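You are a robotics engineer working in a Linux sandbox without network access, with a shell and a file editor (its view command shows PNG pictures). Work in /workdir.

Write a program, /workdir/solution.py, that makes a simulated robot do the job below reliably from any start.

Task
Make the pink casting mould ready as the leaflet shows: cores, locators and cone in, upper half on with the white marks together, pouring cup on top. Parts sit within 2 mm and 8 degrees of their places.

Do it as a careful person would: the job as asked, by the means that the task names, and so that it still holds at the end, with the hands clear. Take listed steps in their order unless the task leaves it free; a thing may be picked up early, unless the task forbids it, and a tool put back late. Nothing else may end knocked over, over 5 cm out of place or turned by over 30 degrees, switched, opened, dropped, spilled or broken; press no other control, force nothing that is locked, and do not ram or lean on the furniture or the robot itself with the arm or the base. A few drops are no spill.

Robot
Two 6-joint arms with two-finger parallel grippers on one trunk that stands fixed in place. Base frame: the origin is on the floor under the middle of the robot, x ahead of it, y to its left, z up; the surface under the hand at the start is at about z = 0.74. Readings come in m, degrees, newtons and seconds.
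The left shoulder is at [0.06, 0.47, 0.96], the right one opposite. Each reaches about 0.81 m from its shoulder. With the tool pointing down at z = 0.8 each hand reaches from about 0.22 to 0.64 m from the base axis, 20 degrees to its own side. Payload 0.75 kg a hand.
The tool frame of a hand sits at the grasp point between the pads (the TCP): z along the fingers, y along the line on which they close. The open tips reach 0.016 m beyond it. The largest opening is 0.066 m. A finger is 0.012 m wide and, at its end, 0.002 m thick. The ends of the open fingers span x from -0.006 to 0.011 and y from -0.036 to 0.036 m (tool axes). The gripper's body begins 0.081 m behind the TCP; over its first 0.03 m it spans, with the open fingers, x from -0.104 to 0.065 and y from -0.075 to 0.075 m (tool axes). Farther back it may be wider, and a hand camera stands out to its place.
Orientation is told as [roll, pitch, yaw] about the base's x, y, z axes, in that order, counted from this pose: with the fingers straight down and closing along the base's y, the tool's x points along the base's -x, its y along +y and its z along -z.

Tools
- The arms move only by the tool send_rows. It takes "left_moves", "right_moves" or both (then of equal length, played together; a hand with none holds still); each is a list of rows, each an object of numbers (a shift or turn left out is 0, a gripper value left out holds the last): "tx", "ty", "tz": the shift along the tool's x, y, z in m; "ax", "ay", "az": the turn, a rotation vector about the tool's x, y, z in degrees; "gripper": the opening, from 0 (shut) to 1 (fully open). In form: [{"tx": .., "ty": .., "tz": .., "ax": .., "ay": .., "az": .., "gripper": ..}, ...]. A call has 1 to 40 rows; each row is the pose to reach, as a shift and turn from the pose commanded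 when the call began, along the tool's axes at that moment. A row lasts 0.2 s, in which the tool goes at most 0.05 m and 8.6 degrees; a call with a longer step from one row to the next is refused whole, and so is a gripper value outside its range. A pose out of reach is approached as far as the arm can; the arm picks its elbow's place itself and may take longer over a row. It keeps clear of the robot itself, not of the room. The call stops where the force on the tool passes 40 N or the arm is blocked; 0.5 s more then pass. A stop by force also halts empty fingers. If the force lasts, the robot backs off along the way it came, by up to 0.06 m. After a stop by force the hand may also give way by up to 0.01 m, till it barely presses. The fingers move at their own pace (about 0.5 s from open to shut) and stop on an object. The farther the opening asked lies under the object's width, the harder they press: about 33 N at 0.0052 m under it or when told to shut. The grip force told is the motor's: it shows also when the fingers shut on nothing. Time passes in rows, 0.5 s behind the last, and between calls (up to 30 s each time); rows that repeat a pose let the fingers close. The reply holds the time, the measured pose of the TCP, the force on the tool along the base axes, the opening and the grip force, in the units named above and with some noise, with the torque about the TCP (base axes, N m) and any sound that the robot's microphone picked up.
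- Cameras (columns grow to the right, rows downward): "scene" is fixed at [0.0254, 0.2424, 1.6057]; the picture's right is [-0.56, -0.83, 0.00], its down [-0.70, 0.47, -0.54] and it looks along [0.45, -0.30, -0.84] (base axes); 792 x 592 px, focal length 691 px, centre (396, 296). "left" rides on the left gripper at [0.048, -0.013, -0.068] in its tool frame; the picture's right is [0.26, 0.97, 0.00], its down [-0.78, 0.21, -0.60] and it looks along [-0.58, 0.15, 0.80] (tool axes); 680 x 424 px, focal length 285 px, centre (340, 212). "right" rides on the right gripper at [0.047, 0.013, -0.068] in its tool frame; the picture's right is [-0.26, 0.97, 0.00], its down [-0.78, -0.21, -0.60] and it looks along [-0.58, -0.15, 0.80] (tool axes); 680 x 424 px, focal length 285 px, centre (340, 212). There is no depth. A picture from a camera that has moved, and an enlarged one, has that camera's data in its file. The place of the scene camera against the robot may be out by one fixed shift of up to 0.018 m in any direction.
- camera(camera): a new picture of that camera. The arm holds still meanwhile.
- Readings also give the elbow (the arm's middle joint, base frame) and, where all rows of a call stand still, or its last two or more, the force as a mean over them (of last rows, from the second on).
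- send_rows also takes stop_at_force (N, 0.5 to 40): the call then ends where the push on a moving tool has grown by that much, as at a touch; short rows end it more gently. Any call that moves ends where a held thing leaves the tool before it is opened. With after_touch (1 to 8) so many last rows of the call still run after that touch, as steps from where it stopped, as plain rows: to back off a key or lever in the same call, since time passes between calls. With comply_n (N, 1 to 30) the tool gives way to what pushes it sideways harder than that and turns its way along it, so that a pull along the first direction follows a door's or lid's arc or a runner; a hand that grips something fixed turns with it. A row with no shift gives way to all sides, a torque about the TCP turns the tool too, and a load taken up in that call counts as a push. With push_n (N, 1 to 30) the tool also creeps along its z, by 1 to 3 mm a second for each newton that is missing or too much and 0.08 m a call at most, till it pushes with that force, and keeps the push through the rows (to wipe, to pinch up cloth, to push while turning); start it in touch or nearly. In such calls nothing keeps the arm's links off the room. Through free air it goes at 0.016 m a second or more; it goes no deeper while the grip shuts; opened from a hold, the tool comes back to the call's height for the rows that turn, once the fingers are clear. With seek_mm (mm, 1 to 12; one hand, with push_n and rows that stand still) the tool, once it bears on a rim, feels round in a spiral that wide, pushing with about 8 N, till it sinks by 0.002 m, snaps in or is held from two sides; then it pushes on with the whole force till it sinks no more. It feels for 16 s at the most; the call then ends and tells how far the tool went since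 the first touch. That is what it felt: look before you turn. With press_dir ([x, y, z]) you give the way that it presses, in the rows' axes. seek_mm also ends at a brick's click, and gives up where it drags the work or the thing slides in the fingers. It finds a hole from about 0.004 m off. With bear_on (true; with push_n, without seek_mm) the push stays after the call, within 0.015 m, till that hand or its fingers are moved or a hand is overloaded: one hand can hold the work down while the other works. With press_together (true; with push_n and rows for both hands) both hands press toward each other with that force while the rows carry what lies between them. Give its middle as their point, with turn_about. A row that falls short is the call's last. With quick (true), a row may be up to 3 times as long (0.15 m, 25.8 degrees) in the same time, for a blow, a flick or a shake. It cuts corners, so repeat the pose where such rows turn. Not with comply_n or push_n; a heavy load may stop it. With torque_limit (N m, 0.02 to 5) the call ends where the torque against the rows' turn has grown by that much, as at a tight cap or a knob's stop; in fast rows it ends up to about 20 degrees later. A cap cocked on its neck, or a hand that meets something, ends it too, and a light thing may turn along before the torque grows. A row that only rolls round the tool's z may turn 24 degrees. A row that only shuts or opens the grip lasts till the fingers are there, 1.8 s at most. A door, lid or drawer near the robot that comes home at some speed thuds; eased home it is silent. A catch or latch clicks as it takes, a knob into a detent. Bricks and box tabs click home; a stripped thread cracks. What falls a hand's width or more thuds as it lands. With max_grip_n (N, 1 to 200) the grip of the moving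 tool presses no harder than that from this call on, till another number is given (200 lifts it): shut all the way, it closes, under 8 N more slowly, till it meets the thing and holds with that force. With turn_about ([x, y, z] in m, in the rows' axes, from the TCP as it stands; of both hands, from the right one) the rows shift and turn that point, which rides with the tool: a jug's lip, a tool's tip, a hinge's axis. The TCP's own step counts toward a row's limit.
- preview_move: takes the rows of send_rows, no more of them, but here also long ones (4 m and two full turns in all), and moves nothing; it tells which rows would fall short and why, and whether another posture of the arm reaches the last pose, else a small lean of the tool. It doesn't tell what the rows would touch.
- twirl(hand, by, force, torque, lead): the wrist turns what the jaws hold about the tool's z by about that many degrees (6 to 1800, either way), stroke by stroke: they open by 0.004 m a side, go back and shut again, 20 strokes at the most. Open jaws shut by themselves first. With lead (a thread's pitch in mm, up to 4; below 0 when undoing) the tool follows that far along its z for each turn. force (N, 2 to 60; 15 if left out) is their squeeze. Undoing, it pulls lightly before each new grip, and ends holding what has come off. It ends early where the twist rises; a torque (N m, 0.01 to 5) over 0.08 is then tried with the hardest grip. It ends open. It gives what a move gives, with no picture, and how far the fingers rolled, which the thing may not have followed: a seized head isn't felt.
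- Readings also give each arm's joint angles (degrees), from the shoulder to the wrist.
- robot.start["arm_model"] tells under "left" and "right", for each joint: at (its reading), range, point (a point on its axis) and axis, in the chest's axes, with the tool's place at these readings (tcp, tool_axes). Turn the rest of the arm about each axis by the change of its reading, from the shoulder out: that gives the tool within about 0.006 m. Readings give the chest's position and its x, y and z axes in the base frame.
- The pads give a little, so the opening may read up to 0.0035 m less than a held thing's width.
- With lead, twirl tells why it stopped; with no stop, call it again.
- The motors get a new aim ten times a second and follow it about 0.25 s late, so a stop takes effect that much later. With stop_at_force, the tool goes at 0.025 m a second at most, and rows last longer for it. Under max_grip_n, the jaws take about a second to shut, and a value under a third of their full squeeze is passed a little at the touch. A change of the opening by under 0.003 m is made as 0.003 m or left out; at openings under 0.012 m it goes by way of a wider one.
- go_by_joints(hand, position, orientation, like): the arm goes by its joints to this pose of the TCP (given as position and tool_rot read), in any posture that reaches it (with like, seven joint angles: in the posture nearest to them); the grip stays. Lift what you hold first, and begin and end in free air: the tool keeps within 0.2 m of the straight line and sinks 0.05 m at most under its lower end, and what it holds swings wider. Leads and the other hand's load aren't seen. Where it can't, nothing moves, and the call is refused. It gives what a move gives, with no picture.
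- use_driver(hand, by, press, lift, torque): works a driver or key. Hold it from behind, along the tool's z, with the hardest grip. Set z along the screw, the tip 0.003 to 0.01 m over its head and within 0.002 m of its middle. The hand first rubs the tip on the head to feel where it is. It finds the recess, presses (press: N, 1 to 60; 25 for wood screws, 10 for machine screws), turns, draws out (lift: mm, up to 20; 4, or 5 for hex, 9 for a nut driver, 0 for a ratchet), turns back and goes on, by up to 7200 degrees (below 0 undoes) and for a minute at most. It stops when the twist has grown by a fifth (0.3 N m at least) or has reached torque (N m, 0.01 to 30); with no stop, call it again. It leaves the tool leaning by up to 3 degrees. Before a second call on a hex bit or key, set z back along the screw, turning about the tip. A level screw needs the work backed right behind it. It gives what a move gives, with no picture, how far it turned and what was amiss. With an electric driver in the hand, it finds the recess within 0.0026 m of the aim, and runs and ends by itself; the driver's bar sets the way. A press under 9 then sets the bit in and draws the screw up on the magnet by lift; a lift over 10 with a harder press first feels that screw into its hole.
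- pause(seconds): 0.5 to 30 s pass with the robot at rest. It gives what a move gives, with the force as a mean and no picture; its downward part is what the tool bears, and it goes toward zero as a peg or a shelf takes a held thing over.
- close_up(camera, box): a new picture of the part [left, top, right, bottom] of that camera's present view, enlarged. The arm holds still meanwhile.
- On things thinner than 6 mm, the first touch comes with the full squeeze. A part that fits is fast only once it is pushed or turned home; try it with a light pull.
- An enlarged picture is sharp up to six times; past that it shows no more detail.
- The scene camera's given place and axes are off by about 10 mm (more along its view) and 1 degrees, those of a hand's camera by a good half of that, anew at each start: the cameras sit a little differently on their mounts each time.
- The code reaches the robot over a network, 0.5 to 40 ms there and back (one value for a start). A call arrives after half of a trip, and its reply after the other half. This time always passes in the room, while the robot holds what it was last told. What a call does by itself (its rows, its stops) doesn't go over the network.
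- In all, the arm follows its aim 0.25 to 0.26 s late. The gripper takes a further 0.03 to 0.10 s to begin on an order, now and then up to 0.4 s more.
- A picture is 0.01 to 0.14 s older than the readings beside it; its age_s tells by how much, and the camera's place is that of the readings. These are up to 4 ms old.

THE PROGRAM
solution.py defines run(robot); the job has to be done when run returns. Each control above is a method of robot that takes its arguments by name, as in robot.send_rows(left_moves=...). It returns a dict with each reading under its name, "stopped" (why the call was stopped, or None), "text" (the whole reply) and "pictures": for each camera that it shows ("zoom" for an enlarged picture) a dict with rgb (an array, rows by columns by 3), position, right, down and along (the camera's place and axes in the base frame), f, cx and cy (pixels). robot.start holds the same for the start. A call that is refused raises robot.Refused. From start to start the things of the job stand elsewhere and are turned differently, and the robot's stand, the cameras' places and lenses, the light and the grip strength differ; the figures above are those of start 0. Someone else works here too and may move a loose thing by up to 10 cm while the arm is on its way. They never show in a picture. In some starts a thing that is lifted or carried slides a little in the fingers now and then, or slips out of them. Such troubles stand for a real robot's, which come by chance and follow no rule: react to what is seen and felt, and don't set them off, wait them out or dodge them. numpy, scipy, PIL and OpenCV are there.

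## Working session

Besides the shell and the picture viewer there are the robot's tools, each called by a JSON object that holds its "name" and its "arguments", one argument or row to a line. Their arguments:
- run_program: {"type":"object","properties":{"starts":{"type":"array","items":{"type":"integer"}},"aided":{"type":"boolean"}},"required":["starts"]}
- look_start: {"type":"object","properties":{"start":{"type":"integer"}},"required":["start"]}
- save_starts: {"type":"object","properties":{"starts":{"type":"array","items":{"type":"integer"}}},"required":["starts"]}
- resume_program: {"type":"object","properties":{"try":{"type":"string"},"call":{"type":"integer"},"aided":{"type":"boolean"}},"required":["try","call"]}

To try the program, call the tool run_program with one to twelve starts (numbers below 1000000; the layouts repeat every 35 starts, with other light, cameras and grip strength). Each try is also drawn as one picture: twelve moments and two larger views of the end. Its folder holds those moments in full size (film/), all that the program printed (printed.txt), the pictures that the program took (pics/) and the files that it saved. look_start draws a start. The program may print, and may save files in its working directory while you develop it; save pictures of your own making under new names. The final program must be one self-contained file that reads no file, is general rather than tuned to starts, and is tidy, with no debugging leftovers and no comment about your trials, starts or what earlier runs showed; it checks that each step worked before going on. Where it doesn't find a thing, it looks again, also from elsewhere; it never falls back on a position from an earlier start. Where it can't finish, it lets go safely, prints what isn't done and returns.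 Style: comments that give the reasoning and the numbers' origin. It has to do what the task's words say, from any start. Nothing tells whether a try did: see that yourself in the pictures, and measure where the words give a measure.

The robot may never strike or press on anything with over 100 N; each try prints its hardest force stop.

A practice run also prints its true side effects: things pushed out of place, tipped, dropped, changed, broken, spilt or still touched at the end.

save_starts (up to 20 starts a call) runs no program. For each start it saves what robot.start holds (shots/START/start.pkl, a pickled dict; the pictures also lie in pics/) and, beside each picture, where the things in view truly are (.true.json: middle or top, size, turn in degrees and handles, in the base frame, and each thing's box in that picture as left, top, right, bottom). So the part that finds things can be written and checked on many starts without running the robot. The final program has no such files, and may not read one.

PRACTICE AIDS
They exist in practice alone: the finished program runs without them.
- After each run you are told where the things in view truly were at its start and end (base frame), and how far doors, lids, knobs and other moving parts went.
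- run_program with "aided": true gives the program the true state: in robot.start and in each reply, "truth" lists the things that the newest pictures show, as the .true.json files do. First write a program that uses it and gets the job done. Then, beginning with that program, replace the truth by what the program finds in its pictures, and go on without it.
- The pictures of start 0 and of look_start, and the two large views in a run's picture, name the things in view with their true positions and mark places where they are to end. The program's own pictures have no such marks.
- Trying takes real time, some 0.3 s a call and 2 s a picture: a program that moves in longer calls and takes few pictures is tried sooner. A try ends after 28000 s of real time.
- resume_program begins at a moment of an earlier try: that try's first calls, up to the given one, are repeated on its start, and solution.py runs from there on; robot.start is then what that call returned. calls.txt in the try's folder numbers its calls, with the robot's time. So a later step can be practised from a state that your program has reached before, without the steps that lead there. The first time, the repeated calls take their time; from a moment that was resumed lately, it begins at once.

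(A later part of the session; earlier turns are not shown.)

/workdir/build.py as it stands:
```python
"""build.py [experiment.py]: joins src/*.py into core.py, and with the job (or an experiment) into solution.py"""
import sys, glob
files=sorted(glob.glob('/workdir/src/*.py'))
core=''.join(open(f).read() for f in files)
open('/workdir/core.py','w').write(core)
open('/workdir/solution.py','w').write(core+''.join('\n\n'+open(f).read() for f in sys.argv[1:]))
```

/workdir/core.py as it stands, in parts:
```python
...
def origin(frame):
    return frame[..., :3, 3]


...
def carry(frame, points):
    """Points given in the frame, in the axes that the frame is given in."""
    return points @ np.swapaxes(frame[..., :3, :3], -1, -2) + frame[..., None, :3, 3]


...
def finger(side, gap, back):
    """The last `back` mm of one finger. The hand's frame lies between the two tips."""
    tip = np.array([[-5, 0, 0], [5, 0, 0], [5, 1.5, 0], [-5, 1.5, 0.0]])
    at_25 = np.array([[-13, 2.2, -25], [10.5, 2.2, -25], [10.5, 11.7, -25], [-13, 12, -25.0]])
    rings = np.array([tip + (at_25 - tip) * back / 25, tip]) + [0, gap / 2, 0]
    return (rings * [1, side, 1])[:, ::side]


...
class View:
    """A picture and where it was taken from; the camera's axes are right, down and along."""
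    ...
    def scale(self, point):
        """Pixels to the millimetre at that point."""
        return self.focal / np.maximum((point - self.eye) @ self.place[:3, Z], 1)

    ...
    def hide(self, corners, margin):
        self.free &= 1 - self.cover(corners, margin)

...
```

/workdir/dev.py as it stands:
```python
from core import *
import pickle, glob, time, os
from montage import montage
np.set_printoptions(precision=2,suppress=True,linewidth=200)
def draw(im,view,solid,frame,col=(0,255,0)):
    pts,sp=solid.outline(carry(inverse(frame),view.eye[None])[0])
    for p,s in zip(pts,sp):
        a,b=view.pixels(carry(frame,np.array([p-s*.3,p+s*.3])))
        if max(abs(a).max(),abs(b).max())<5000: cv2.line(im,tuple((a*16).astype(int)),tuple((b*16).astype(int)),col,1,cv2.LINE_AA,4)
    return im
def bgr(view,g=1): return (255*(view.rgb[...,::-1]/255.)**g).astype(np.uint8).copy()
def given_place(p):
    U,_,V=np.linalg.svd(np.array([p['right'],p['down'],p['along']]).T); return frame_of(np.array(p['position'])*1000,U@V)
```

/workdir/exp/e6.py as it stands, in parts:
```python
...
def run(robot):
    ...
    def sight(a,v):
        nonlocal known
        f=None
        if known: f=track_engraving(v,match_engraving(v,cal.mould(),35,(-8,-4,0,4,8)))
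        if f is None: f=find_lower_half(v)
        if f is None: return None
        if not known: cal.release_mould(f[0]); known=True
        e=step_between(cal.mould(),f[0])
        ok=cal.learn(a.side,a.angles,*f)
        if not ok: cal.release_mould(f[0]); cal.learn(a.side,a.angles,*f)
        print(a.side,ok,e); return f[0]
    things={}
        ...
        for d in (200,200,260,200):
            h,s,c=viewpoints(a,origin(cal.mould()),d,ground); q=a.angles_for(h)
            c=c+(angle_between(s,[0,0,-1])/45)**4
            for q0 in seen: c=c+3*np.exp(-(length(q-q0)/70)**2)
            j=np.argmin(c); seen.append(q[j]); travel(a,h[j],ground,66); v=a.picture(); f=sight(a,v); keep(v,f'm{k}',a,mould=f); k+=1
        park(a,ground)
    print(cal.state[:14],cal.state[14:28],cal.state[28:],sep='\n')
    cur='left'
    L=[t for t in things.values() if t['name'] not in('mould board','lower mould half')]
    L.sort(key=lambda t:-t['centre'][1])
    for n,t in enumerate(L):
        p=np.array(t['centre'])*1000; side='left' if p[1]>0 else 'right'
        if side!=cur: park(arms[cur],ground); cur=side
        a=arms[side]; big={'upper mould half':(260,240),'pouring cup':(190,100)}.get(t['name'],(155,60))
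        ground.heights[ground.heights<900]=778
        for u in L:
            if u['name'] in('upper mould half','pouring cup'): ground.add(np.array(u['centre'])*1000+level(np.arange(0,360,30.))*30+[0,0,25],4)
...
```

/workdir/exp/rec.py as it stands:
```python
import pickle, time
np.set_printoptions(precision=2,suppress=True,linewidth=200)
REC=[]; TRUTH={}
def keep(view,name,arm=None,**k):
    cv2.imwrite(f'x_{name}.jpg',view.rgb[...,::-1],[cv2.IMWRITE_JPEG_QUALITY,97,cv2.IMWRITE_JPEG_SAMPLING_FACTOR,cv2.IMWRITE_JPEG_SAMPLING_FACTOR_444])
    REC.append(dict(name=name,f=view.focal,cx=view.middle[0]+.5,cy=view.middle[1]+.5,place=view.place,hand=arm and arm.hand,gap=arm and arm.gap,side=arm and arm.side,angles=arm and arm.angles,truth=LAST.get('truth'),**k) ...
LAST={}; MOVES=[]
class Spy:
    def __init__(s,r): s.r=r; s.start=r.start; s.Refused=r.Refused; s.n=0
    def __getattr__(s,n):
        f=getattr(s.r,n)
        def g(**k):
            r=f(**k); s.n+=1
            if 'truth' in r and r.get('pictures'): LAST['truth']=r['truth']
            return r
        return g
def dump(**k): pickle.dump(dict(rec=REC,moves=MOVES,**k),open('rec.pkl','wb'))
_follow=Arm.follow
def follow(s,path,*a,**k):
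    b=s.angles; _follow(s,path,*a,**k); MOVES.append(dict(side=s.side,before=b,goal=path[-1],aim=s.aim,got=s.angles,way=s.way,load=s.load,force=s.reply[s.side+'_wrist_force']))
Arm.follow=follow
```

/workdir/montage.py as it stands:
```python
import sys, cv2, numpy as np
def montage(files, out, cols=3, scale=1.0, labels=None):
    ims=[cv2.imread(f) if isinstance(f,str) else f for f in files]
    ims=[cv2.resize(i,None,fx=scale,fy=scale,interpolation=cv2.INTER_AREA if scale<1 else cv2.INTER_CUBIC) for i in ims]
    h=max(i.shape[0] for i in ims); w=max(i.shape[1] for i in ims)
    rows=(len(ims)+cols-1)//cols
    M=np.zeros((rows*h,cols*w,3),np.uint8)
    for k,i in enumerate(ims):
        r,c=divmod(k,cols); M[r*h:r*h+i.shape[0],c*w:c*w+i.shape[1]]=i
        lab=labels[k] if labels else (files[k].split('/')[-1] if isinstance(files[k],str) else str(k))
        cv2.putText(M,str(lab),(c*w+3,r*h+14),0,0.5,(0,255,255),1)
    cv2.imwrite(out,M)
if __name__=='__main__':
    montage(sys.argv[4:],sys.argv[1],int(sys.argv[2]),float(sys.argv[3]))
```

{"name": "run_program", "arguments": {
  "starts": [6,20],
  "aided": true
}}

```text
start 6: the program ran to its end; ended at 235 s after 138 calls; force stops 0; side effects: none; picture: runs/009_start6/film.png
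truly, at the start (base frame, m): lower mould half middle [0.41, -0.023, 0.762], turned -90.0 degrees; drop core middle [0.332, 0.112, 0.763], turned -80.0 degrees; drop core middle [0.291, -0.063, 0.763], turned -24.0 degrees; drop core middle [0.28, 0.21, 0.751], turned -30.0 degrees; drop core middle [0.559, -0.023, 0.745], turned -79.0 degrees; round core middle [0.528, -0.075, 0.763], turned -78.0 degrees; round core middle [0.383, 0.283, 0.763], turned -91.0 degrees; round core middle [0.293, 0.259, 0.763], turned 57.0 degrees; round core middle [0.366, 0.123, 0.763], turned -146.0 degrees; domed locator middle [0.539, 0.237, 0.75], turned 138.0 degrees; domed locator middle [0.398, 0.115, 0.762], turned -64.0 degrees; domed locator middle [0.244, -0.023, 0.747], turned 92.0 degrees; spreader cone middle [0.275, 0.149, 0.757], turned -125.0 degrees; upper mould half middle [0.478, -0.232, 0.773], turned -88.0 degrees; pouring cup middle [0.462, 0.22, 0.775], turned 93.0 degrees; mould board middle [0.41, -0.023, 0.753], turned -90.0 degrees
truly, at the end (base frame, m): lower mould half middle [0.41, -0.023, 0.762], turned -90.0 degrees; drop core middle [0.332, 0.112, 0.763], turned -80.0 degrees; drop core middle [0.291, -0.063, 0.763], turned -24.0 degrees; drop core middle [0.28, 0.21, 0.751], turned -30.0 degrees; drop core middle [0.559, -0.023, 0.745], turned -79.0 degrees; round core middle [0.528, -0.075, 0.763], turned -78.0 degrees; round core middle [0.383, 0.283, 0.763], turned -91.0 degrees; round core middle [0.293, 0.259, 0.763], turned 57.0 degrees; round core middle [0.366, 0.123, 0.763], turned -146.0 degrees; domed locator middle [0.539, 0.237, 0.75], turned 138.0 degrees; domed locator middle [0.398, 0.115, 0.762], turned -64.0 degrees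; domed locator middle [0.244, -0.023, 0.747], turned 92.0 degrees; spreader cone middle [0.275, 0.149, 0.757], turned -125.0 degrees; upper mould half middle [0.478, -0.232, 0.773], turned -88.0 degrees; pouring cup middle [0.462, 0.22, 0.775], turned 93.0 degrees; polishing cloth middle [0.458, -0.497, 0.756], its own corners [[0.374, -0.463, 0.741], [0.354, -0.545, 0.742], [0.524, -0.495, 0.741], [0.495, -0.372, 0.741]], 32% lying open
left mount 0.45 [ 5.46  2.94 -4.24  0.32  0.02  0.06]
right mount 0.52 [-5.51 -1.82 12.15  0.19 -0.53  0.18]
right True [ 0.    0.   -0.02 -1.07  0.29  0.  ]
right True [ 0.23  1.43  0.3   0.21 -0.08 -0.11]
right True [ 0.59  0.57  0.83  0.13 -0.13  0.05]
right True [ 0.87  0.72  0.17 -0.01 -0.08  0.02]
right True [-0.18 -0.94  0.11 -0.55  0.35  0.01]
right True [-0.32 -0.34 -0.79 -0.02  0.03  0.01]
right True [-0.15 -0.42  0.09 -0.08  0.03 -0.01]
left True [-0.86 -5.43  1.16  1.    1.75  1.95]
left True [ 0.01 -0.34  0.03  0.24 -0.31  0.14]
left True [-0.69 -0.16 -1.16 -0.18  0.26 -0.05]
left True [-0.26 -0.44 -0.31 -0.11  0.02  0.17]
left True [-1.09 -1.12 -0.35 -0.36  0.17 -0.16]
left True [-0.29 -0.62  0.03 -0.02 -0.05  0.05]
left True [-0.34  0.49 -0.36  0.02 -0.01 -0.  ]
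[ 0.14  0.67  0.4   0.22 -0.04  0.09 -0.56 -0.71  0.21  0.24 -0.21 -0.16  0.53  2.96]
[-0.13 -0.68  0.3  -0.12  0.09 -0.04  0.63 -0.81  0.19  0.05 -0.12 -0.57  0.32  1.34]
[ 412.07  -22.71 -179.92]
138 calls

start 20: the program ran to its end; ended at 216 s after 126 calls; force stops 0; side effects: none; picture: runs/009_start20/film.png
truly, at the start (base frame, m): lower mould half middle [0.46, -0.023, 0.762], turned -90.0 degrees; drop core middle [0.382, 0.112, 0.763], turned -80.0 degrees; drop core middle [0.35, -0.046, 0.763], turned -2.0 degrees; drop core middle [0.53, 0.187, 0.763], turned 80.0 degrees; drop core middle [0.535, 0.103, 0.763], turned -161.0 degrees; round core middle [0.324, 0.058, 0.751], turned -58.0 degrees; round core middle [0.479, 0.205, 0.763], turned -120.0 degrees; round core middle [0.557, 0.278, 0.763], turned -23.0 degrees; round core middle [0.484, 0.112, 0.763], turned -90.0 degrees; domed locator middle [0.317, 0.208, 0.747], turned -80.0 degrees; domed locator middle [0.432, 0.112, 0.762], turned -90.0 degrees; domed locator middle [0.574, 0.006, 0.762], turned -40.0 degrees; spreader cone middle [0.616, 0.137, 0.75], turned 114.0 degrees; upper mould half middle [0.486, -0.271, 0.773], turned 89.0 degrees; pouring cup middle [0.628, 0.224, 0.759], turned 90.0 degrees; mould board middle [0.46, -0.023, 0.753], turned -90.0 degrees
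truly, at the end (base frame, m): lower mould half middle [0.46, -0.023, 0.762], turned -90.0 degrees; drop core middle [0.382, 0.112, 0.763], turned -80.0 degrees; drop core middle [0.35, -0.046, 0.763], turned -2.0 degrees; drop core middle [0.53, 0.187, 0.763], turned 80.0 degrees; drop core middle [0.535, 0.103, 0.763], turned -161.0 degrees; round core middle [0.324, 0.058, 0.751], turned -58.0 degrees; round core middle [0.479, 0.205, 0.763], turned -120.0 degrees; round core middle [0.557, 0.278, 0.763], turned -23.0 degrees; round core middle [0.484, 0.112, 0.763], turned -90.0 degrees; domed locator middle [0.317, 0.208, 0.747], turned -80.0 degrees; domed locator middle [0.432, 0.112, 0.762], turned -90.0 degrees; domed locator middle [0.574, 0.006, 0.762], turned -40.0 degrees; spreader cone middle [0.616, 0.137, 0.75], turned 114.0 degrees; upper mould half middle [0.486, -0.271, 0.773], turned 89.0 degrees; pouring cup middle [0.628, 0.224, 0.759], turned 90.0 degrees; polishing cloth middle [0.508, -0.497, 0.756], its own corners [[0.424, -0.463, 0.741], [0.404, -0.545, 0.742], [0.574, -0.495, 0.741], [0.545, -0.372, 0.741]], 32% lying open
left mount 0.46 [-3.8  -0.3   1.16 -0.14 -0.31  0.11]
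right mount 0.45 [-5.89  1.83  5.36  0.59 -0.53 -0.21]
right True [ 0.    0.   -6.28 -1.8  -0.69 -0.01]
right True [-0.39 -3.87 -2.42 -0.24 -0.33 -0.09]
right True [-0.63 -0.68 -1.18  0.04 -0.16 -0.1 ]
right True [ 0.14 -0.67 -1.24 -0.01 -0.13 -0.16]
right True [-0.38 -1.53 -1.32 -0.63  0.07 -0.17]
right True [-0.79 -0.61 -0.7  -0.22 -0.17 -0.26]
right True [-0.74 -0.16 -0.21 -0.04 -0.16  0.  ]
left True [10.81 -9.94  3.95 -0.29  0.88  1.4 ]
left True [-0.55  0.11 -0.21 -0.34 -0.06  0.03]
left True [-0.11 -0.19 -1.59  0.06  0.22 -0.  ]
left True [ 0.18  0.86 -1.31  0.07 -0.02  0.13]
left True [-0.53 -0.14 -1.28  0.04  0.37 -0.06]
left True [-0.09  1.07 -1.15  0.18 -0.    0.19]
left True [ 0.01  0.55 -0.92  0.17 -0.11  0.05]
[-1.29  1.58 -0.65 -0.33  0.02 -0.37  0.21  0.1   0.27  0.1  -0.2  -0.2  -0.01  1.68]
[ 1.29 -1.58 -0.02 -0.56 -0.16 -0.25  1.97  1.13  0.1  -0.03 -0.18 -0.11  0.64 -0.94]
[458.06 -22.75 179.89]
126 calls
```

```bash
cd /workdir && python3 montage.py v/m.png 4 0.5 $(ls runs/009_start20/x_s*.jpg | sort -V) && python3 montage.py v/m1.png 6 0.36 $(ls runs/009_start20/x_p*.jpg | sort -V)
```

```text
(no output)
```

View /workdir/v/m.png

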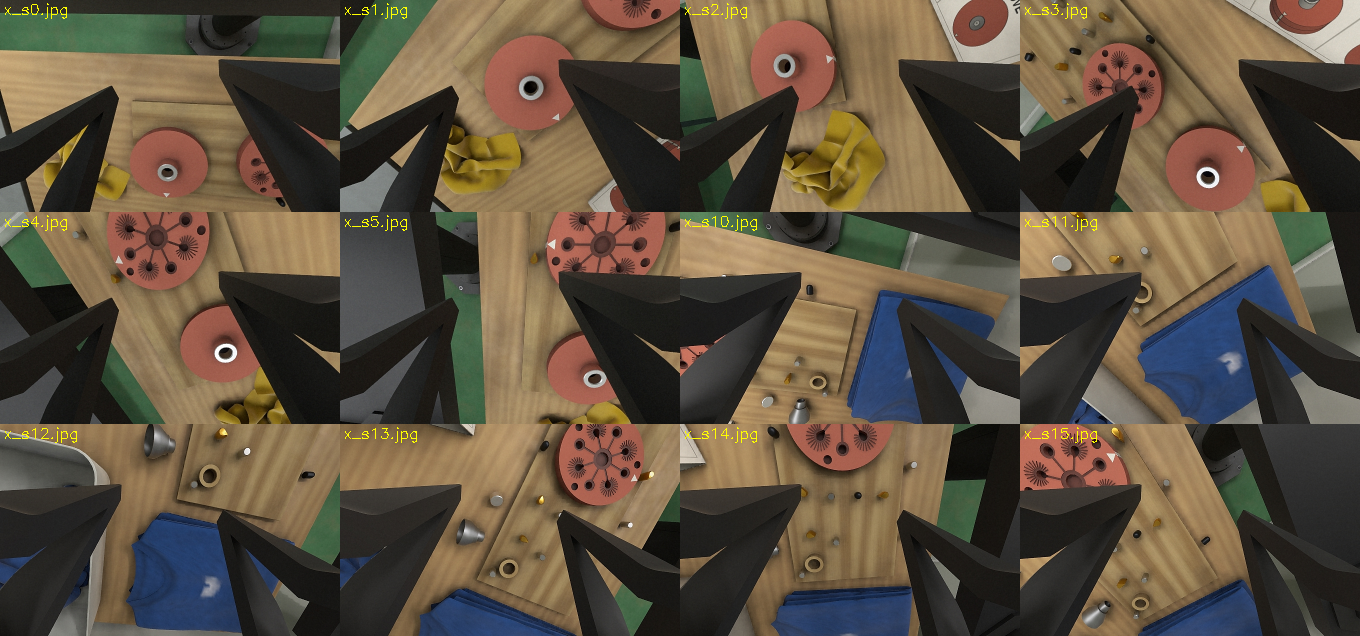

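View /workdir/v/m1.png

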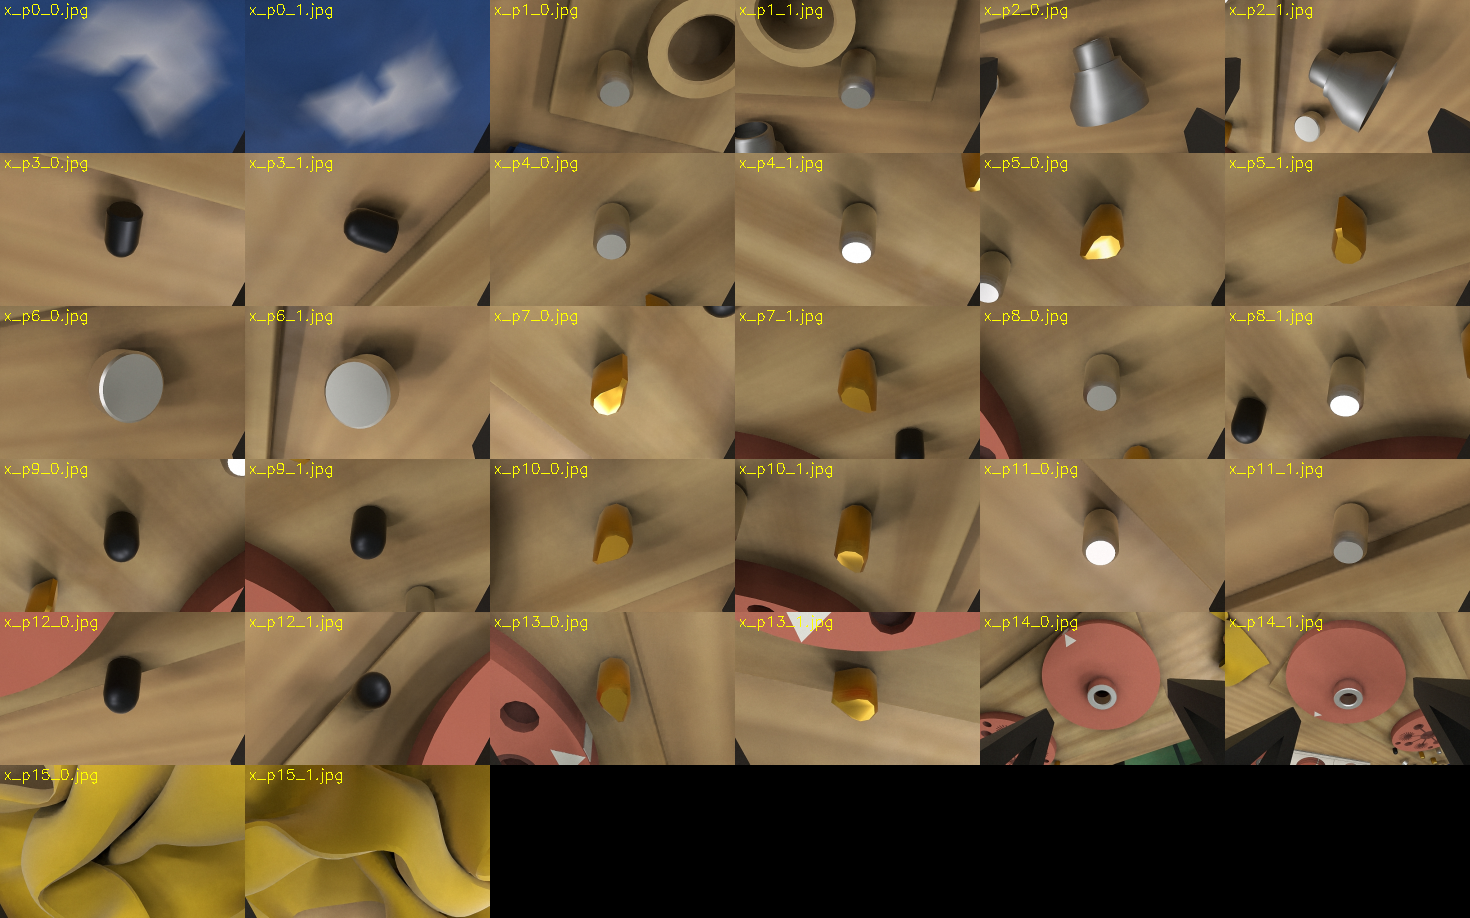

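```bash
cd /workdir && sed -i "s/L=\[t for t in things.values() if t\['name'\] not in('mould board','lower mould half')\]/L=[t for t in things.values() if t['name'] in('drop core','round core','domed locator','spreader cone','upper mould half','pouring cup')]/; s/print(a.side,ok,e); return f\[0\]/ok or print(a.side,ok,e); return f[0]/; s/    print(cal.state\[:14\].*//" exp/e6.py && python3 build.py exp/rec.py exp/e6.py
```

```text
(no output)
```

{"name": "run_program", "arguments": {
  "starts": [0,2,13,16,18,23,31,34],
  "aided": true
}}

```text
start 0: the program ran to its end; ended at 204 s after 120 calls; force stops 0; side effects: none; picture: runs/010_start0/film.png
truly, at the start (base frame, m): lower mould half middle [0.46, -0.073, 0.762], turned -90.0 degrees; drop core middle [0.366, 0.066, 0.763], turned -53.0 degrees; drop core middle [0.329, -0.07, 0.751], turned 151.0 degrees; drop core middle [0.59, 0.225, 0.751], turned -28.0 degrees; drop core middle [0.325, 0.099, 0.751], turned 86.0 degrees; round core middle [0.344, -0.036, 0.763], turned -156.0 degrees; round core middle [0.347, 0.148, 0.763], turned 153.0 degrees; round core middle [0.403, 0.225, 0.763], turned 16.0 degrees; round core middle [0.484, 0.062, 0.763], turned -90.0 degrees; domed locator middle [0.445, 0.151, 0.762], turned -55.0 degrees; domed locator middle [0.417, 0.064, 0.762], turned 44.0 degrees; domed locator middle [0.56, 0.074, 0.762], turned -57.0 degrees; spreader cone middle [0.618, 0.028, 0.75], turned 142.0 degrees; upper mould half middle [0.515, -0.301, 0.773], turned 16.0 degrees; pouring cup middle [0.497, 0.215, 0.775], turned -152.0 degrees; mould board middle [0.46, -0.073, 0.753], turned -90.0 degrees
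truly, at the end (base frame, m): lower mould half middle [0.46, -0.073, 0.762], turned -90.0 degrees; drop core middle [0.366, 0.066, 0.763], turned -53.0 degrees; drop core middle [0.329, -0.07, 0.751], turned 151.0 degrees; drop core middle [0.59, 0.225, 0.751], turned -28.0 degrees; drop core middle [0.325, 0.099, 0.751], turned 86.0 degrees; round core middle [0.344, -0.036, 0.763], turned -156.0 degrees; round core middle [0.347, 0.148, 0.763], turned 153.0 degrees; round core middle [0.403, 0.225, 0.763], turned 16.0 degrees; round core middle [0.484, 0.062, 0.763], turned -90.0 degrees; domed locator middle [0.53, 0.113, 0.762], turned -41.0 degrees; domed locator middle [0.417, 0.064, 0.762], turned 44.0 degrees; domed locator middle [0.56, 0.074, 0.762], turned -57.0 degrees; spreader cone middle [0.618, 0.028, 0.75], turned 142.0 degrees; upper mould half middle [0.515, -0.301, 0.773], turned 16.0 degrees; pouring cup middle [0.497, 0.215, 0.775], turned -152.0 degrees; polishing cloth middle [0.508, -0.547, 0.756], its own corners [[0.424, -0.513, 0.741], [0.404, -0.595, 0.742], [0.574, -0.545, 0.741], [0.545, -0.422, 0.741]], 32% lying open
left mount 0.46 [ 5.01  4.15 -1.98 -0.16  0.1  -0.41]
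right mount 0.43 [-1.36  1.99  4.68 -0.21 -0.71  0.13]
120 calls

start 2: the program ran to its end; ended at 204 s after 120 calls; force stops 0; side effects: none; picture: runs/010_start2/film.png
truly, at the start (base frame, m): lower mould half middle [0.41, -0.073, 0.762], turned -90.0 degrees; drop core middle [0.331, 0.075, 0.763], turned -133.0 degrees; drop core middle [0.267, -0.084, 0.749], turned -89.0 degrees; drop core middle [0.41, 0.125, 0.763], turned -25.0 degrees; drop core middle [0.265, 0.035, 0.749], turned -92.0 degrees; round core middle [0.454, 0.104, 0.763], turned -131.0 degrees; round core middle [0.526, 0.202, 0.763], turned -110.0 degrees; round core middle [0.293, 0.184, 0.763], turned -124.0 degrees; round core middle [0.454, 0.054, 0.763], turned 50.0 degrees; domed locator middle [0.281, 0.128, 0.75], turned -147.0 degrees; domed locator middle [0.382, 0.062, 0.762], turned -90.0 degrees; domed locator middle [0.523, -0.104, 0.762], turned -52.0 degrees; spreader cone middle [0.545, 0.062, 0.757], turned -93.0 degrees; upper mould half middle [0.41, -0.298, 0.773], turned -55.0 degrees; pouring cup middle [0.453, 0.19, 0.775], turned 114.0 degrees; mould board middle [0.41, -0.073, 0.753], turned -90.0 degrees
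truly, at the end (base frame, m): lower mould half middle [0.41, -0.073, 0.762], turned -90.0 degrees; drop core middle [0.402, 0.101, 0.763], turned -128.0 degrees; drop core middle [0.267, -0.084, 0.749], turned -89.0 degrees; drop core middle [0.41, 0.125, 0.763], turned -25.0 degrees; drop core middle [0.265, 0.035, 0.749], turned -92.0 degrees; round core middle [0.454, 0.104, 0.763], turned -131.0 degrees; round core middle [0.526, 0.202, 0.763], turned -110.0 degrees; round core middle [0.293, 0.184, 0.763], turned -124.0 degrees; round core middle [0.454, 0.054, 0.763], turned 50.0 degrees; domed locator middle [0.281, 0.128, 0.75], turned -147.0 degrees; domed locator middle [0.382, 0.062, 0.762], turned -90.0 degrees; domed locator middle [0.523, -0.104, 0.762], turned -52.0 degrees; spreader cone middle [0.545, 0.062, 0.757], turned -94.0 degrees; upper mould half middle [0.41, -0.298, 0.773], turned -55.0 degrees; pouring cup middle [0.453, 0.19, 0.775], turned 114.0 degrees; folded work t-shirt middle [0.422, 0.441, 0.769], turned -89.0 degrees
left mount 0.47 [-6.21  3.69  7.41  0.48 -0.6   0.9 ]
right mount 0.46 [ 1.52 -2.32  7.14 -0.04 -0.31  0.32]
120 calls

start 13: the program ran to its end; ended at 210 s after 123 calls; force stops 0; side effects: none; picture: runs/010_start13/film.png
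truly, at the start (base frame, m): lower mould half middle [0.381, -0.063, 0.762], turned 5.0 degrees; drop core middle [0.332, 0.062, 0.763], turned -80.0 degrees; drop core middle [0.488, 0.09, 0.763], turned 45.0 degrees; drop core middle [0.407, 0.19, 0.763], turned 16.0 degrees; round core middle [0.359, 0.092, 0.763], turned 80.0 degrees; round core middle [0.434, 0.224, 0.763], turned 164.0 degrees; round core middle [0.403, 0.119, 0.763], turned 137.0 degrees; round core middle [0.434, 0.062, 0.763], turned -90.0 degrees; domed locator middle [0.431, 0.153, 0.762], turned -29.0 degrees; domed locator middle [0.396, 0.067, 0.762], turned -16.0 degrees; domed locator middle [0.3, 0.075, 0.762], turned -19.0 degrees; spreader cone middle [0.544, -0.102, 0.757], turned -82.0 degrees; upper mould half middle [0.41, -0.298, 0.773], turned -55.0 degrees; pouring cup middle [0.519, 0.175, 0.775], turned 115.0 degrees; mould board middle [0.41, -0.073, 0.753], turned -90.0 degrees; folded work t-shirt middle [0.422, 0.441, 0.769], turned -89.0 degrees
truly, at the end (base frame, m): lower mould half middle [0.381, -0.063, 0.762], turned 5.0 degrees; drop core middle [0.332, 0.062, 0.763], turned -80.0 degrees; drop core middle [0.411, 0.089, 0.763], turned 47.0 degrees; drop core middle [0.407, 0.19, 0.763], turned 16.0 degrees; drop core middle [0.546, 0.055, 0.751], turned -58.0 degrees; round core middle [0.359, 0.092, 0.763], turned 80.0 degrees; round core middle [0.434, 0.224, 0.763], turned 164.0 degrees; round core middle [0.403, 0.119, 0.763], turned 137.0 degrees; round core middle [0.434, 0.062, 0.763], turned -90.0 degrees; domed locator middle [0.431, 0.153, 0.762], turned -29.0 degrees; domed locator middle [0.396, 0.067, 0.762], turned -16.0 degrees; domed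 locator middle [0.3, 0.075, 0.762], turned -19.0 degrees; spreader cone middle [0.544, -0.102, 0.757], turned -82.0 degrees; upper mould half middle [0.41, -0.298, 0.773], turned -55.0 degrees; pouring cup middle [0.519, 0.175, 0.775], turned 115.0 degrees; folded work t-shirt middle [0.422, 0.441, 0.769], turned -89.0 degrees
left mount 0.45 [ 5.2  -5.24 -7.71  0.69  0.01  0.08]
right mount 0.46 [ 2.56  1.34 -2.54 -0.56  0.02  0.41]
123 calls

start 16: the program ran to its end; ended at 205 s after 122 calls; force stops 0; side effects: none; picture: runs/010_start16/film.png
truly, at the start (base frame, m): lower mould half middle [0.51, -0.073, 0.762], turned -90.0 degrees; drop core middle [0.444, 0.045, 0.763], turned 30.0 degrees; drop core middle [0.403, 0.089, 0.763], turned -172.0 degrees; drop core middle [0.458, 0.131, 0.763], turned -3.0 degrees; drop core middle [0.393, -0.028, 0.763], turned 133.0 degrees; round core middle [0.457, -0.199, 0.763], turned -116.0 degrees; round core middle [0.408, 0.147, 0.763], turned -130.0 degrees; round core middle [0.505, 0.116, 0.763], turned -70.0 degrees; round core middle [0.518, 0.066, 0.763], turned 153.0 degrees; domed locator middle [0.364, 0.202, 0.747], turned -90.0 degrees; domed locator middle [0.482, 0.062, 0.762], turned -90.0 degrees; domed locator middle [0.537, 0.112, 0.762], turned -50.0 degrees; spreader cone middle [0.618, 0.103, 0.764], turned -79.0 degrees; upper mould half middle [0.511, -0.326, 0.773], turned 90.0 degrees; pouring cup middle [0.654, 0.152, 0.76], turned 174.0 degrees; mould board middle [0.51, -0.073, 0.753], turned -90.0 degrees
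truly, at the end (base frame, m): lower mould half middle [0.51, -0.073, 0.762], turned -90.0 degrees; drop core middle [0.444, 0.045, 0.763], turned 30.0 degrees; drop core middle [0.403, 0.089, 0.763], turned -172.0 degrees; drop core middle [0.458, 0.131, 0.763], turned -3.0 degrees; drop core middle [0.393, -0.028, 0.763], turned 133.0 degrees; round core middle [0.457, -0.199, 0.763], turned -116.0 degrees; round core middle [0.408, 0.147, 0.763], turned -130.0 degrees; round core middle [0.505, 0.116, 0.763], turned -70.0 degrees; round core middle [0.518, 0.066, 0.763], turned 153.0 degrees; domed locator middle [0.364, 0.202, 0.747], turned -90.0 degrees; domed locator middle [0.482, 0.062, 0.762], turned -90.0 degrees; domed locator middle [0.537, 0.112, 0.762], turned -50.0 degrees; spreader cone middle [0.618, 0.103, 0.764], turned -79.0 degrees; upper mould half middle [0.511, -0.326, 0.773], turned 90.0 degrees; pouring cup middle [0.654, 0.152, 0.76], turned 174.0 degrees; mould board middle [0.51, -0.073, 0.753], turned -90.0 degrees
left mount 0.52 [-3.53  5.92  6.94  0.39 -0.31 -0.17]
right mount 0.33 [-0.93 -2.98  6.92  0.68 -0.27  0.4 ]
122 calls

start 18: the program ran to its end; ended at 218 s after 125 calls; force stops 0; side effects: none; picture: runs/010_start18/film.png
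truly, at the start (base frame, m): lower mould half middle [0.395, -0.056, 0.762], turned -1.0 degrees; drop core middle [0.332, 0.062, 0.763], turned -80.0 degrees; drop core middle [0.368, 0.109, 0.763], turned -60.0 degrees; drop core middle [0.47, 0.125, 0.763], turned 119.0 degrees; drop core middle [0.276, -0.085, 0.751], turned -123.0 degrees; round core middle [0.33, 0.109, 0.763], turned -90.0 degrees; round core middle [0.383, 0.243, 0.763], turned -91.0 degrees; round core middle [0.417, 0.208, 0.763], turned -164.0 degrees; round core middle [0.434, 0.062, 0.763], turned -90.0 degrees; domed locator middle [0.529, 0.142, 0.762], turned -46.0 degrees; domed locator middle [0.382, 0.062, 0.762], turned -90.0 degrees; domed locator middle [0.55, -0.004, 0.75], turned 14.0 degrees; spreader cone middle [0.527, -0.135, 0.764], turned -28.0 degrees; upper mould half middle [0.425, -0.286, 0.773], turned -179.0 degrees; pouring cup middle [0.52, 0.202, 0.775], turned 90.0 degrees; mould board middle [0.41, -0.073, 0.753], turned -90.0 degrees
truly, at the end (base frame, m): lower mould half middle [0.395, -0.056, 0.762], turned -1.0 degrees; drop core middle [0.332, 0.062, 0.763], turned -80.0 degrees; drop core middle [0.368, 0.109, 0.763], turned -60.0 degrees; drop core middle [0.47, 0.125, 0.763], turned 119.0 degrees; drop core middle [0.276, -0.085, 0.751], turned -123.0 degrees; round core middle [0.33, 0.109, 0.763], turned -90.0 degrees; round core middle [0.383, 0.243, 0.763], turned -92.0 degrees; round core middle [0.417, 0.208, 0.763], turned -164.0 degrees; round core middle [0.434, 0.062, 0.763], turned -90.0 degrees; domed locator middle [0.529, 0.142, 0.762], turned -46.0 degrees; domed locator middle [0.432, 0.136, 0.762], turned -90.0 degrees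; domed locator middle [0.55, -0.004, 0.75], turned 14.0 degrees; spreader cone middle [0.527, -0.135, 0.764], turned -28.0 degrees; upper mould half middle [0.425, -0.286, 0.773], turned -179.0 degrees; pouring cup middle [0.52, 0.202, 0.775], turned 90.0 degrees; folded work t-shirt middle [0.422, 0.441, 0.769], turned -89.0 degrees
left mount 0.49 [-1.31  1.93  4.99 -0.26 -0.12  0.03]
right mount 0.45 [ 8.24 -0.79 -1.78 -0.02  0.05 -0.24]
125 calls

start 23: the program ran to its end; ended at 207 s after 123 calls; force stops 0; side effects: none; picture: runs/010_start23/film.png
truly, at the start (base frame, m): lower mould half middle [0.418, -0.063, 0.762], turned -177.0 degrees; drop core middle [0.337, 0.06, 0.763], turned -80.0 degrees; drop core middle [0.297, -0.056, 0.763], turned -72.0 degrees; drop core middle [0.394, 0.218, 0.763], turned 96.0 degrees; drop core middle [0.41, 0.108, 0.763], turned 141.0 degrees; round core middle [0.477, 0.077, 0.763], turned 125.0 degrees; round core middle [0.556, 0.233, 0.747], turned 90.0 degrees; round core middle [0.432, 0.225, 0.763], turned -102.0 degrees; round core middle [0.439, 0.06, 0.763], turned -90.0 degrees; domed locator middle [0.496, 0.144, 0.762], turned -95.0 degrees; domed locator middle [0.412, 0.075, 0.762], turned 97.0 degrees; domed locator middle [0.297, 0.109, 0.762], turned -103.0 degrees; spreader cone middle [0.531, 0.081, 0.764], turned 118.0 degrees; upper mould half middle [0.418, -0.3, 0.773], turned -55.0 degrees; pouring cup middle [0.484, 0.206, 0.775], turned -90.0 degrees; folded work t-shirt middle [0.422, 0.441, 0.769], turned -89.0 degrees
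truly, at the end (base frame, m): lower mould half middle [0.418, -0.063, 0.762], turned -177.0 degrees; drop core middle [0.337, 0.06, 0.763], turned -80.0 degrees; drop core middle [0.297, -0.056, 0.763], turned -72.0 degrees; drop core middle [0.394, 0.218, 0.763], turned 96.0 degrees; drop core middle [0.41, 0.108, 0.763], turned 141.0 degrees; round core middle [0.477, 0.077, 0.763], turned 125.0 degrees; round core middle [0.556, 0.233, 0.747], turned 90.0 degrees; round core middle [0.432, 0.225, 0.763], turned -102.0 degrees; round core middle [0.439, 0.06, 0.763], turned -90.0 degrees; domed locator middle [0.496, 0.144, 0.762], turned -95.0 degrees; domed locator middle [0.412, 0.075, 0.762], turned 97.0 degrees; domed locator middle [0.297, 0.109, 0.762], turned -103.0 degrees; spreader cone middle [0.531, 0.081, 0.764], turned 118.0 degrees; upper mould half middle [0.418, -0.3, 0.773], turned -55.0 degrees; pouring cup middle [0.484, 0.206, 0.775], turned -90.0 degrees; folded work t-shirt middle [0.422, 0.441, 0.769], turned -89.0 degrees
left mount 0.47 [ 1.52 -0.79  4.19  0.55 -0.03  0.04]
right mount 0.52 [-5.95 -7.59  7.18  0.21 -0.76  0.48]
123 calls

start 31: the program ran to its end; ended at 212 s after 122 calls; force stops 0; side effects: none; picture: runs/010_start31/film.png
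truly, at the start (base frame, m): lower mould half middle [0.324, -0.016, 0.762], turned -92.0 degrees; drop core middle [0.45, 0.065, 0.763], turned 51.0 degrees; drop core middle [0.384, 0.158, 0.763], turned -115.0 degrees; drop core middle [0.412, 0.269, 0.763], turned 47.0 degrees; drop core middle [0.549, 0.046, 0.751], turned -160.0 degrees; round core middle [0.465, 0.118, 0.763], turned 90.0 degrees; round core middle [0.353, 0.21, 0.763], turned 1.0 degrees; round core middle [0.361, 0.277, 0.763], turned 57.0 degrees; round core middle [0.338, 0.116, 0.763], turned -135.0 degrees; domed locator middle [0.494, 0.222, 0.762], turned 77.0 degrees; domed locator middle [0.403, 0.099, 0.762], turned -16.0 degrees; domed locator middle [0.517, 0.088, 0.762], turned 108.0 degrees; spreader cone middle [0.488, 0.05, 0.764], turned -100.0 degrees; upper mould half middle [0.461, -0.264, 0.773], turned -90.0 degrees; pouring cup middle [0.572, 0.27, 0.76], turned -3.0 degrees; mould board middle [0.41, -0.023, 0.753], turned -90.0 degrees
truly, at the end (base frame, m): lower mould half middle [0.324, -0.016, 0.762], turned -92.0 degrees; drop core middle [0.45, 0.065, 0.763], turned 51.0 degrees; drop core middle [0.384, 0.158, 0.763], turned -115.0 degrees; drop core middle [0.412, 0.269, 0.763], turned 47.0 degrees; drop core middle [0.549, 0.046, 0.751], turned -160.0 degrees; round core middle [0.465, 0.118, 0.763], turned 90.0 degrees; round core middle [0.353, 0.21, 0.763], turned 1.0 degrees; round core middle [0.361, 0.277, 0.763], turned 57.0 degrees; round core middle [0.338, 0.116, 0.763], turned -135.0 degrees; domed locator middle [0.494, 0.222, 0.762], turned 77.0 degrees; domed locator middle [0.403, 0.099, 0.762], turned -16.0 degrees; domed locator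 middle [0.517, 0.088, 0.762], turned 108.0 degrees; spreader cone middle [0.488, 0.05, 0.764], turned -100.0 degrees; upper mould half middle [0.461, -0.264, 0.773], turned -90.0 degrees; mould board middle [0.41, -0.023, 0.753], turned -90.0 degrees; folded work t-shirt middle [0.422, 0.491, 0.769], turned -89.0 degrees
left mount 0.48 [-0.73  1.09  8.29 -0.27 -0.68  0.13]
right mount 0.51 [ 1.57 -6.9   0.94  0.2  -0.26  0.01]
122 calls

start 34: the program ran to its end; ended at 210 s after 123 calls; force stops 0; side effects: none; picture: runs/010_start34/film.png
truly, at the start (base frame, m): lower mould half middle [0.41, -0.023, 0.762], turned -90.0 degrees; drop core middle [0.332, 0.112, 0.763], turned -80.0 degrees; drop core middle [0.558, 0.093, 0.745], turned -89.0 degrees; drop core middle [0.305, 0.247, 0.763], turned -49.0 degrees; drop core middle [0.436, 0.159, 0.763], turned -90.0 degrees; round core middle [0.291, 0.009, 0.763], turned -29.0 degrees; round core middle [0.362, 0.166, 0.763], turned -130.0 degrees; round core middle [0.529, 0.243, 0.763], turned 64.0 degrees; round core middle [0.451, 0.119, 0.763], turned -50.0 degrees; domed locator middle [0.366, 0.271, 0.762], turned 91.0 degrees; domed locator middle [0.382, 0.112, 0.762], turned -90.0 degrees; domed locator middle [0.299, 0.126, 0.762], turned -81.0 degrees; spreader cone middle [0.569, -0.096, 0.75], turned 128.0 degrees; upper mould half middle [0.455, -0.228, 0.773], turned 179.0 degrees; pouring cup middle [0.432, 0.214, 0.775], turned -144.0 degrees; mould board middle [0.41, -0.023, 0.753], turned -90.0 degrees
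truly, at the end (base frame, m): lower mould half middle [0.41, -0.023, 0.762], turned -90.0 degrees; drop core middle [0.332, 0.112, 0.763], turned -80.0 degrees; drop core middle [0.558, 0.093, 0.745], turned -89.0 degrees; round core middle [0.291, 0.009, 0.763], turned -29.0 degrees; round core middle [0.529, 0.243, 0.763], turned 64.0 degrees; round core middle [0.451, 0.119, 0.763], turned -50.0 degrees; domed locator middle [0.366, 0.271, 0.762], turned 91.0 degrees; domed locator middle [0.382, 0.112, 0.762], turned -90.0 degrees; domed locator middle [0.299, 0.126, 0.762], turned -81.0 degrees; spreader cone middle [0.569, -0.096, 0.75], turned 128.0 degrees; upper mould half middle [0.455, -0.228, 0.773], turned 179.0 degrees; folded work t-shirt middle [0.422, 0.491, 0.769], turned -89.0 degrees; folded work t-shirt middle [0.428, 0.483, 0.749], turned -91.0 degrees; mould board middle [0.41, -0.023, 0.753], turned -90.0 degrees; polishing cloth middle [0.458, -0.497, 0.756], its own corners [[0.374, -0.463, 0.741], [0.354, -0.545, 0.742], [0.524, -0.495, 0.741], [0.495, -0.372, 0.741]], 32% lying open
left mount 0.49 [ 0.77  6.21 -1.23 -0.15 -0.29  0.33]
right mount 0.50 [-7.21 -1.21 10.94 -0.17 -1.09  0.59]
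123 calls
```

```bash
free -m
```

```text
               total        used        free      shared  buff/cache   available
Mem:            3984         347        3387          13         474        3637
Swap:              0           0           0
```

```bash
cd /workdir && cat >> dev.py <<'EOF'
def load(run):
    D=pickle.load(open(f'/workdir/runs/{run}/rec.pkl','rb'))
    for r in D['rec']: r['file']=f"/workdir/runs/{run}/x_{r['name']}.jpg"; r['run']=run
    return D
def view_of(r):
    v=View(dict(r,rgb=cv2.imread(r['file'])[...,::-1].copy()),r['place'])
    if r.get('hand') is not None:
        for s in(-1,1): v.hide(carry(r['hand'],finger(s,r['gap'],75).reshape(-1,3)),.8*v.scale(origin(r['hand'])))
    return v
RUNS=[os.path.basename(d) for d in sorted(glob.glob('/workdir/runs/009_*')+glob.glob('/workdir/runs/010_*'))]
def pairs(name=None):
    out=[]
    for run in RUNS:
        R=[r for r in load(run)['rec'] if 'thing' in r]
        for a,b in zip(R[::2],R[1::2]):
            if name is None or a['thing']['name']==name: out.append((a,b))
    return out
def crop(im,w=300,h=300): H,W=im.shape[:2]; return im[H//2-h//2:H//2+h//2,W//2-w//2:W//2+w//2]
EOF
cat > /tmp/t.py <<'EOF'
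import sys; sys.path.insert(0,'/workdir')
from dev import *
ims=[];lab=[]
for a,b in pairs():
    t=a['thing']
    if (t['tilt']>5 and t['name']!='pouring cup' and t['name'] in('drop core','round core')) or (t['name']=='spreader cone' and a['run'][-2:] in('t2','16','34')):
        for r in(a,b): ims.append(crop(bgr(view_of(r),.8),250,260)); lab.append(f"{a['run'][9:]} {t['tilt']} {t['yaw']}")
montage(ims,'v/m.png',6,1,lab)
ims=[]
for a,b in pairs('pouring cup'):
    if a['run'][-2:] in('20','16','18','t0'): ims+=[crop(bgr(view_of(r),.8),380,400) for r in(a,b)]
montage(ims,'v/m1.png',4,1)
EOF
python3 /tmp/t.py
```

```text
Traceback (most recent call last):
  File "/tmp/t.py", line 6, in <module>
    if (t['tilt']>5 and t['name']!='pouring cup' and t['name'] in('drop core','round core')) or (t['name']=='spreader cone' and a['run'][-2:] in('t2','16','34')):
        ~^^^^^^^^
KeyError: 'tilt'
```

View /workdir/v/m.png

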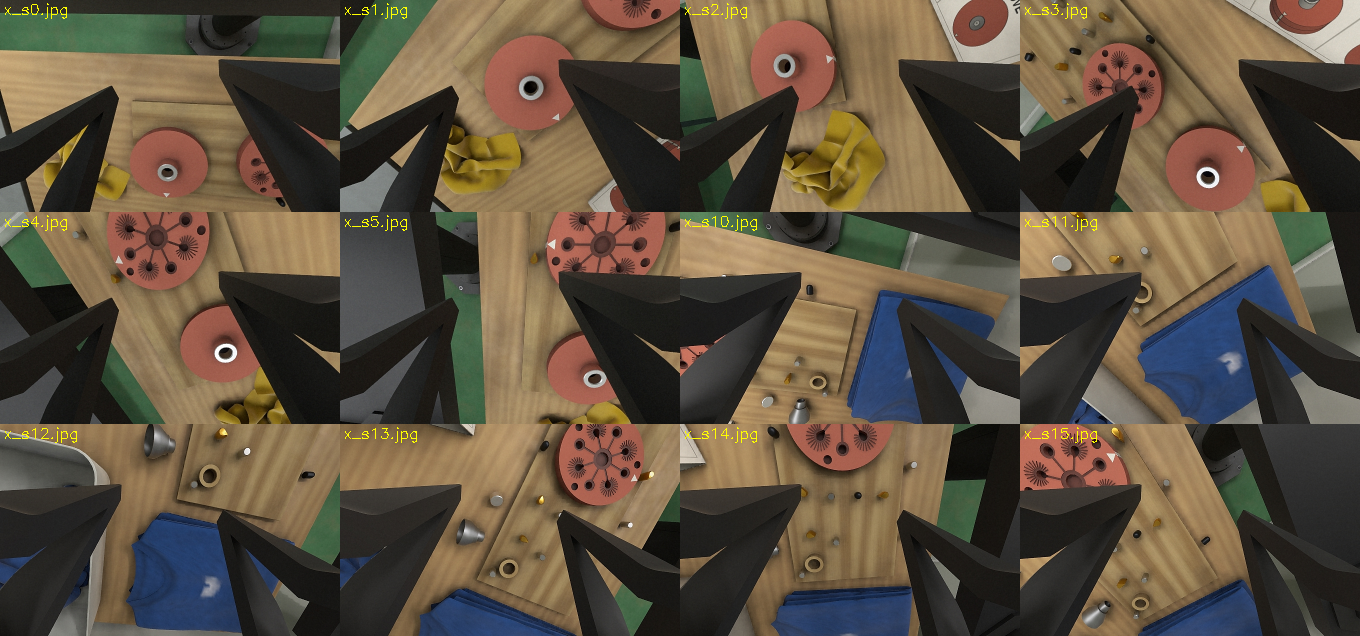

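View /workdir/v/m1.png

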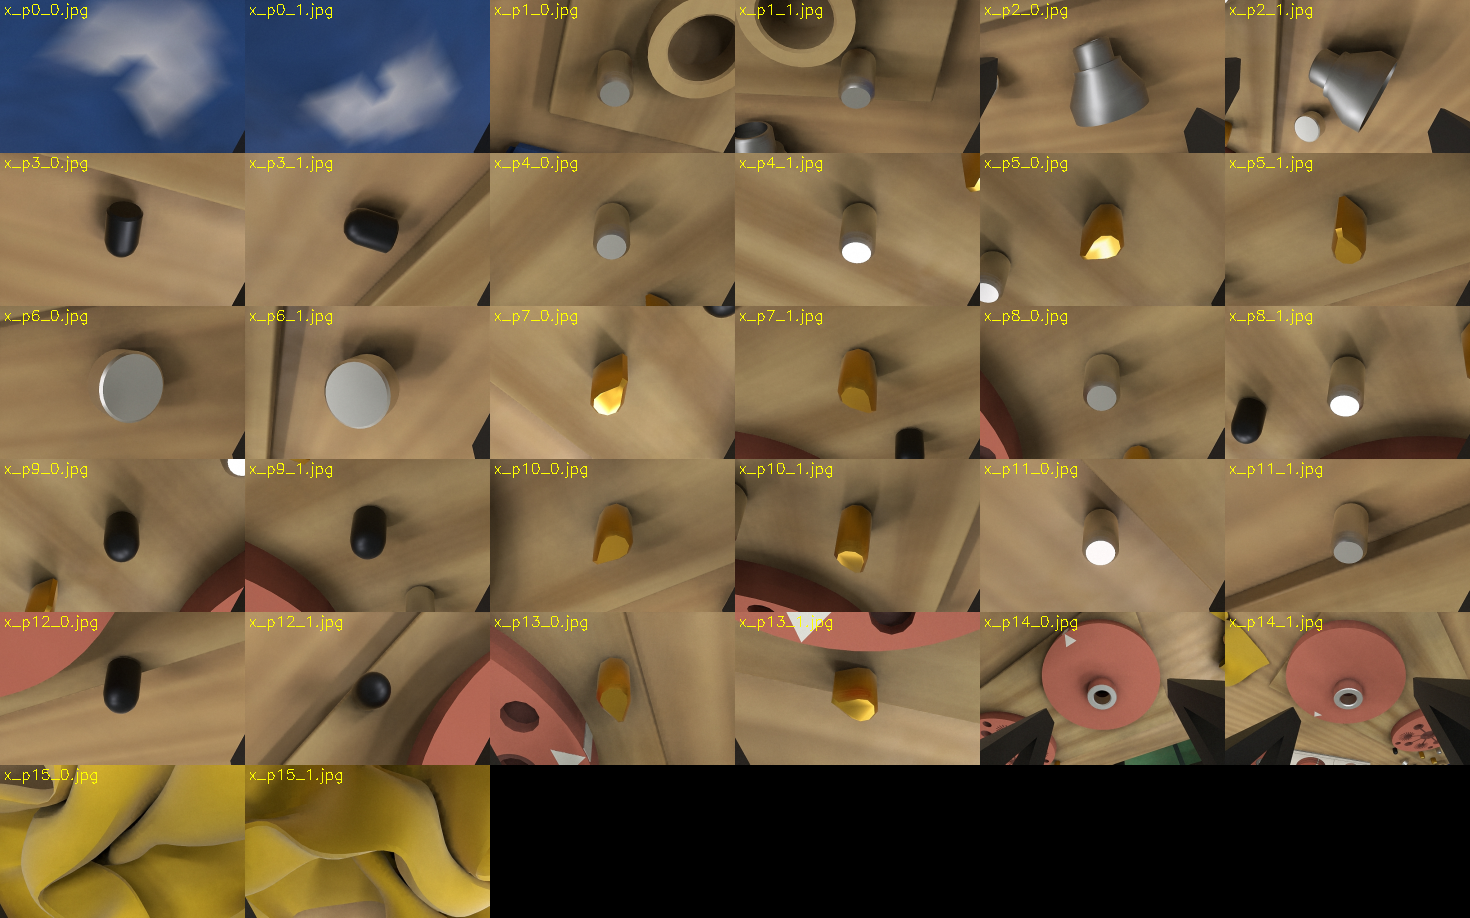

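```bash
cd /workdir && sed -i "s/if name is None or a\['thing'\]\['name'\]==name: out/if 'tilt' in a['thing'] and a['thing']['name'] in ([name] if name else ('drop core','round core','domed locator','spreader cone','upper mould half','pouring cup')): out/" dev.py && python3 /tmp/t.py && python3 montage.py v/m2.png 1 1 v/m.png v/m1.png && python3 -c "
import cv2,numpy as np
a=cv2.imread('v/m.png');b=cv2.imread('v/m1.png');print(a.shape,b.shape)"
```

```text
(780, 1500, 3) (800, 1520, 3)
```

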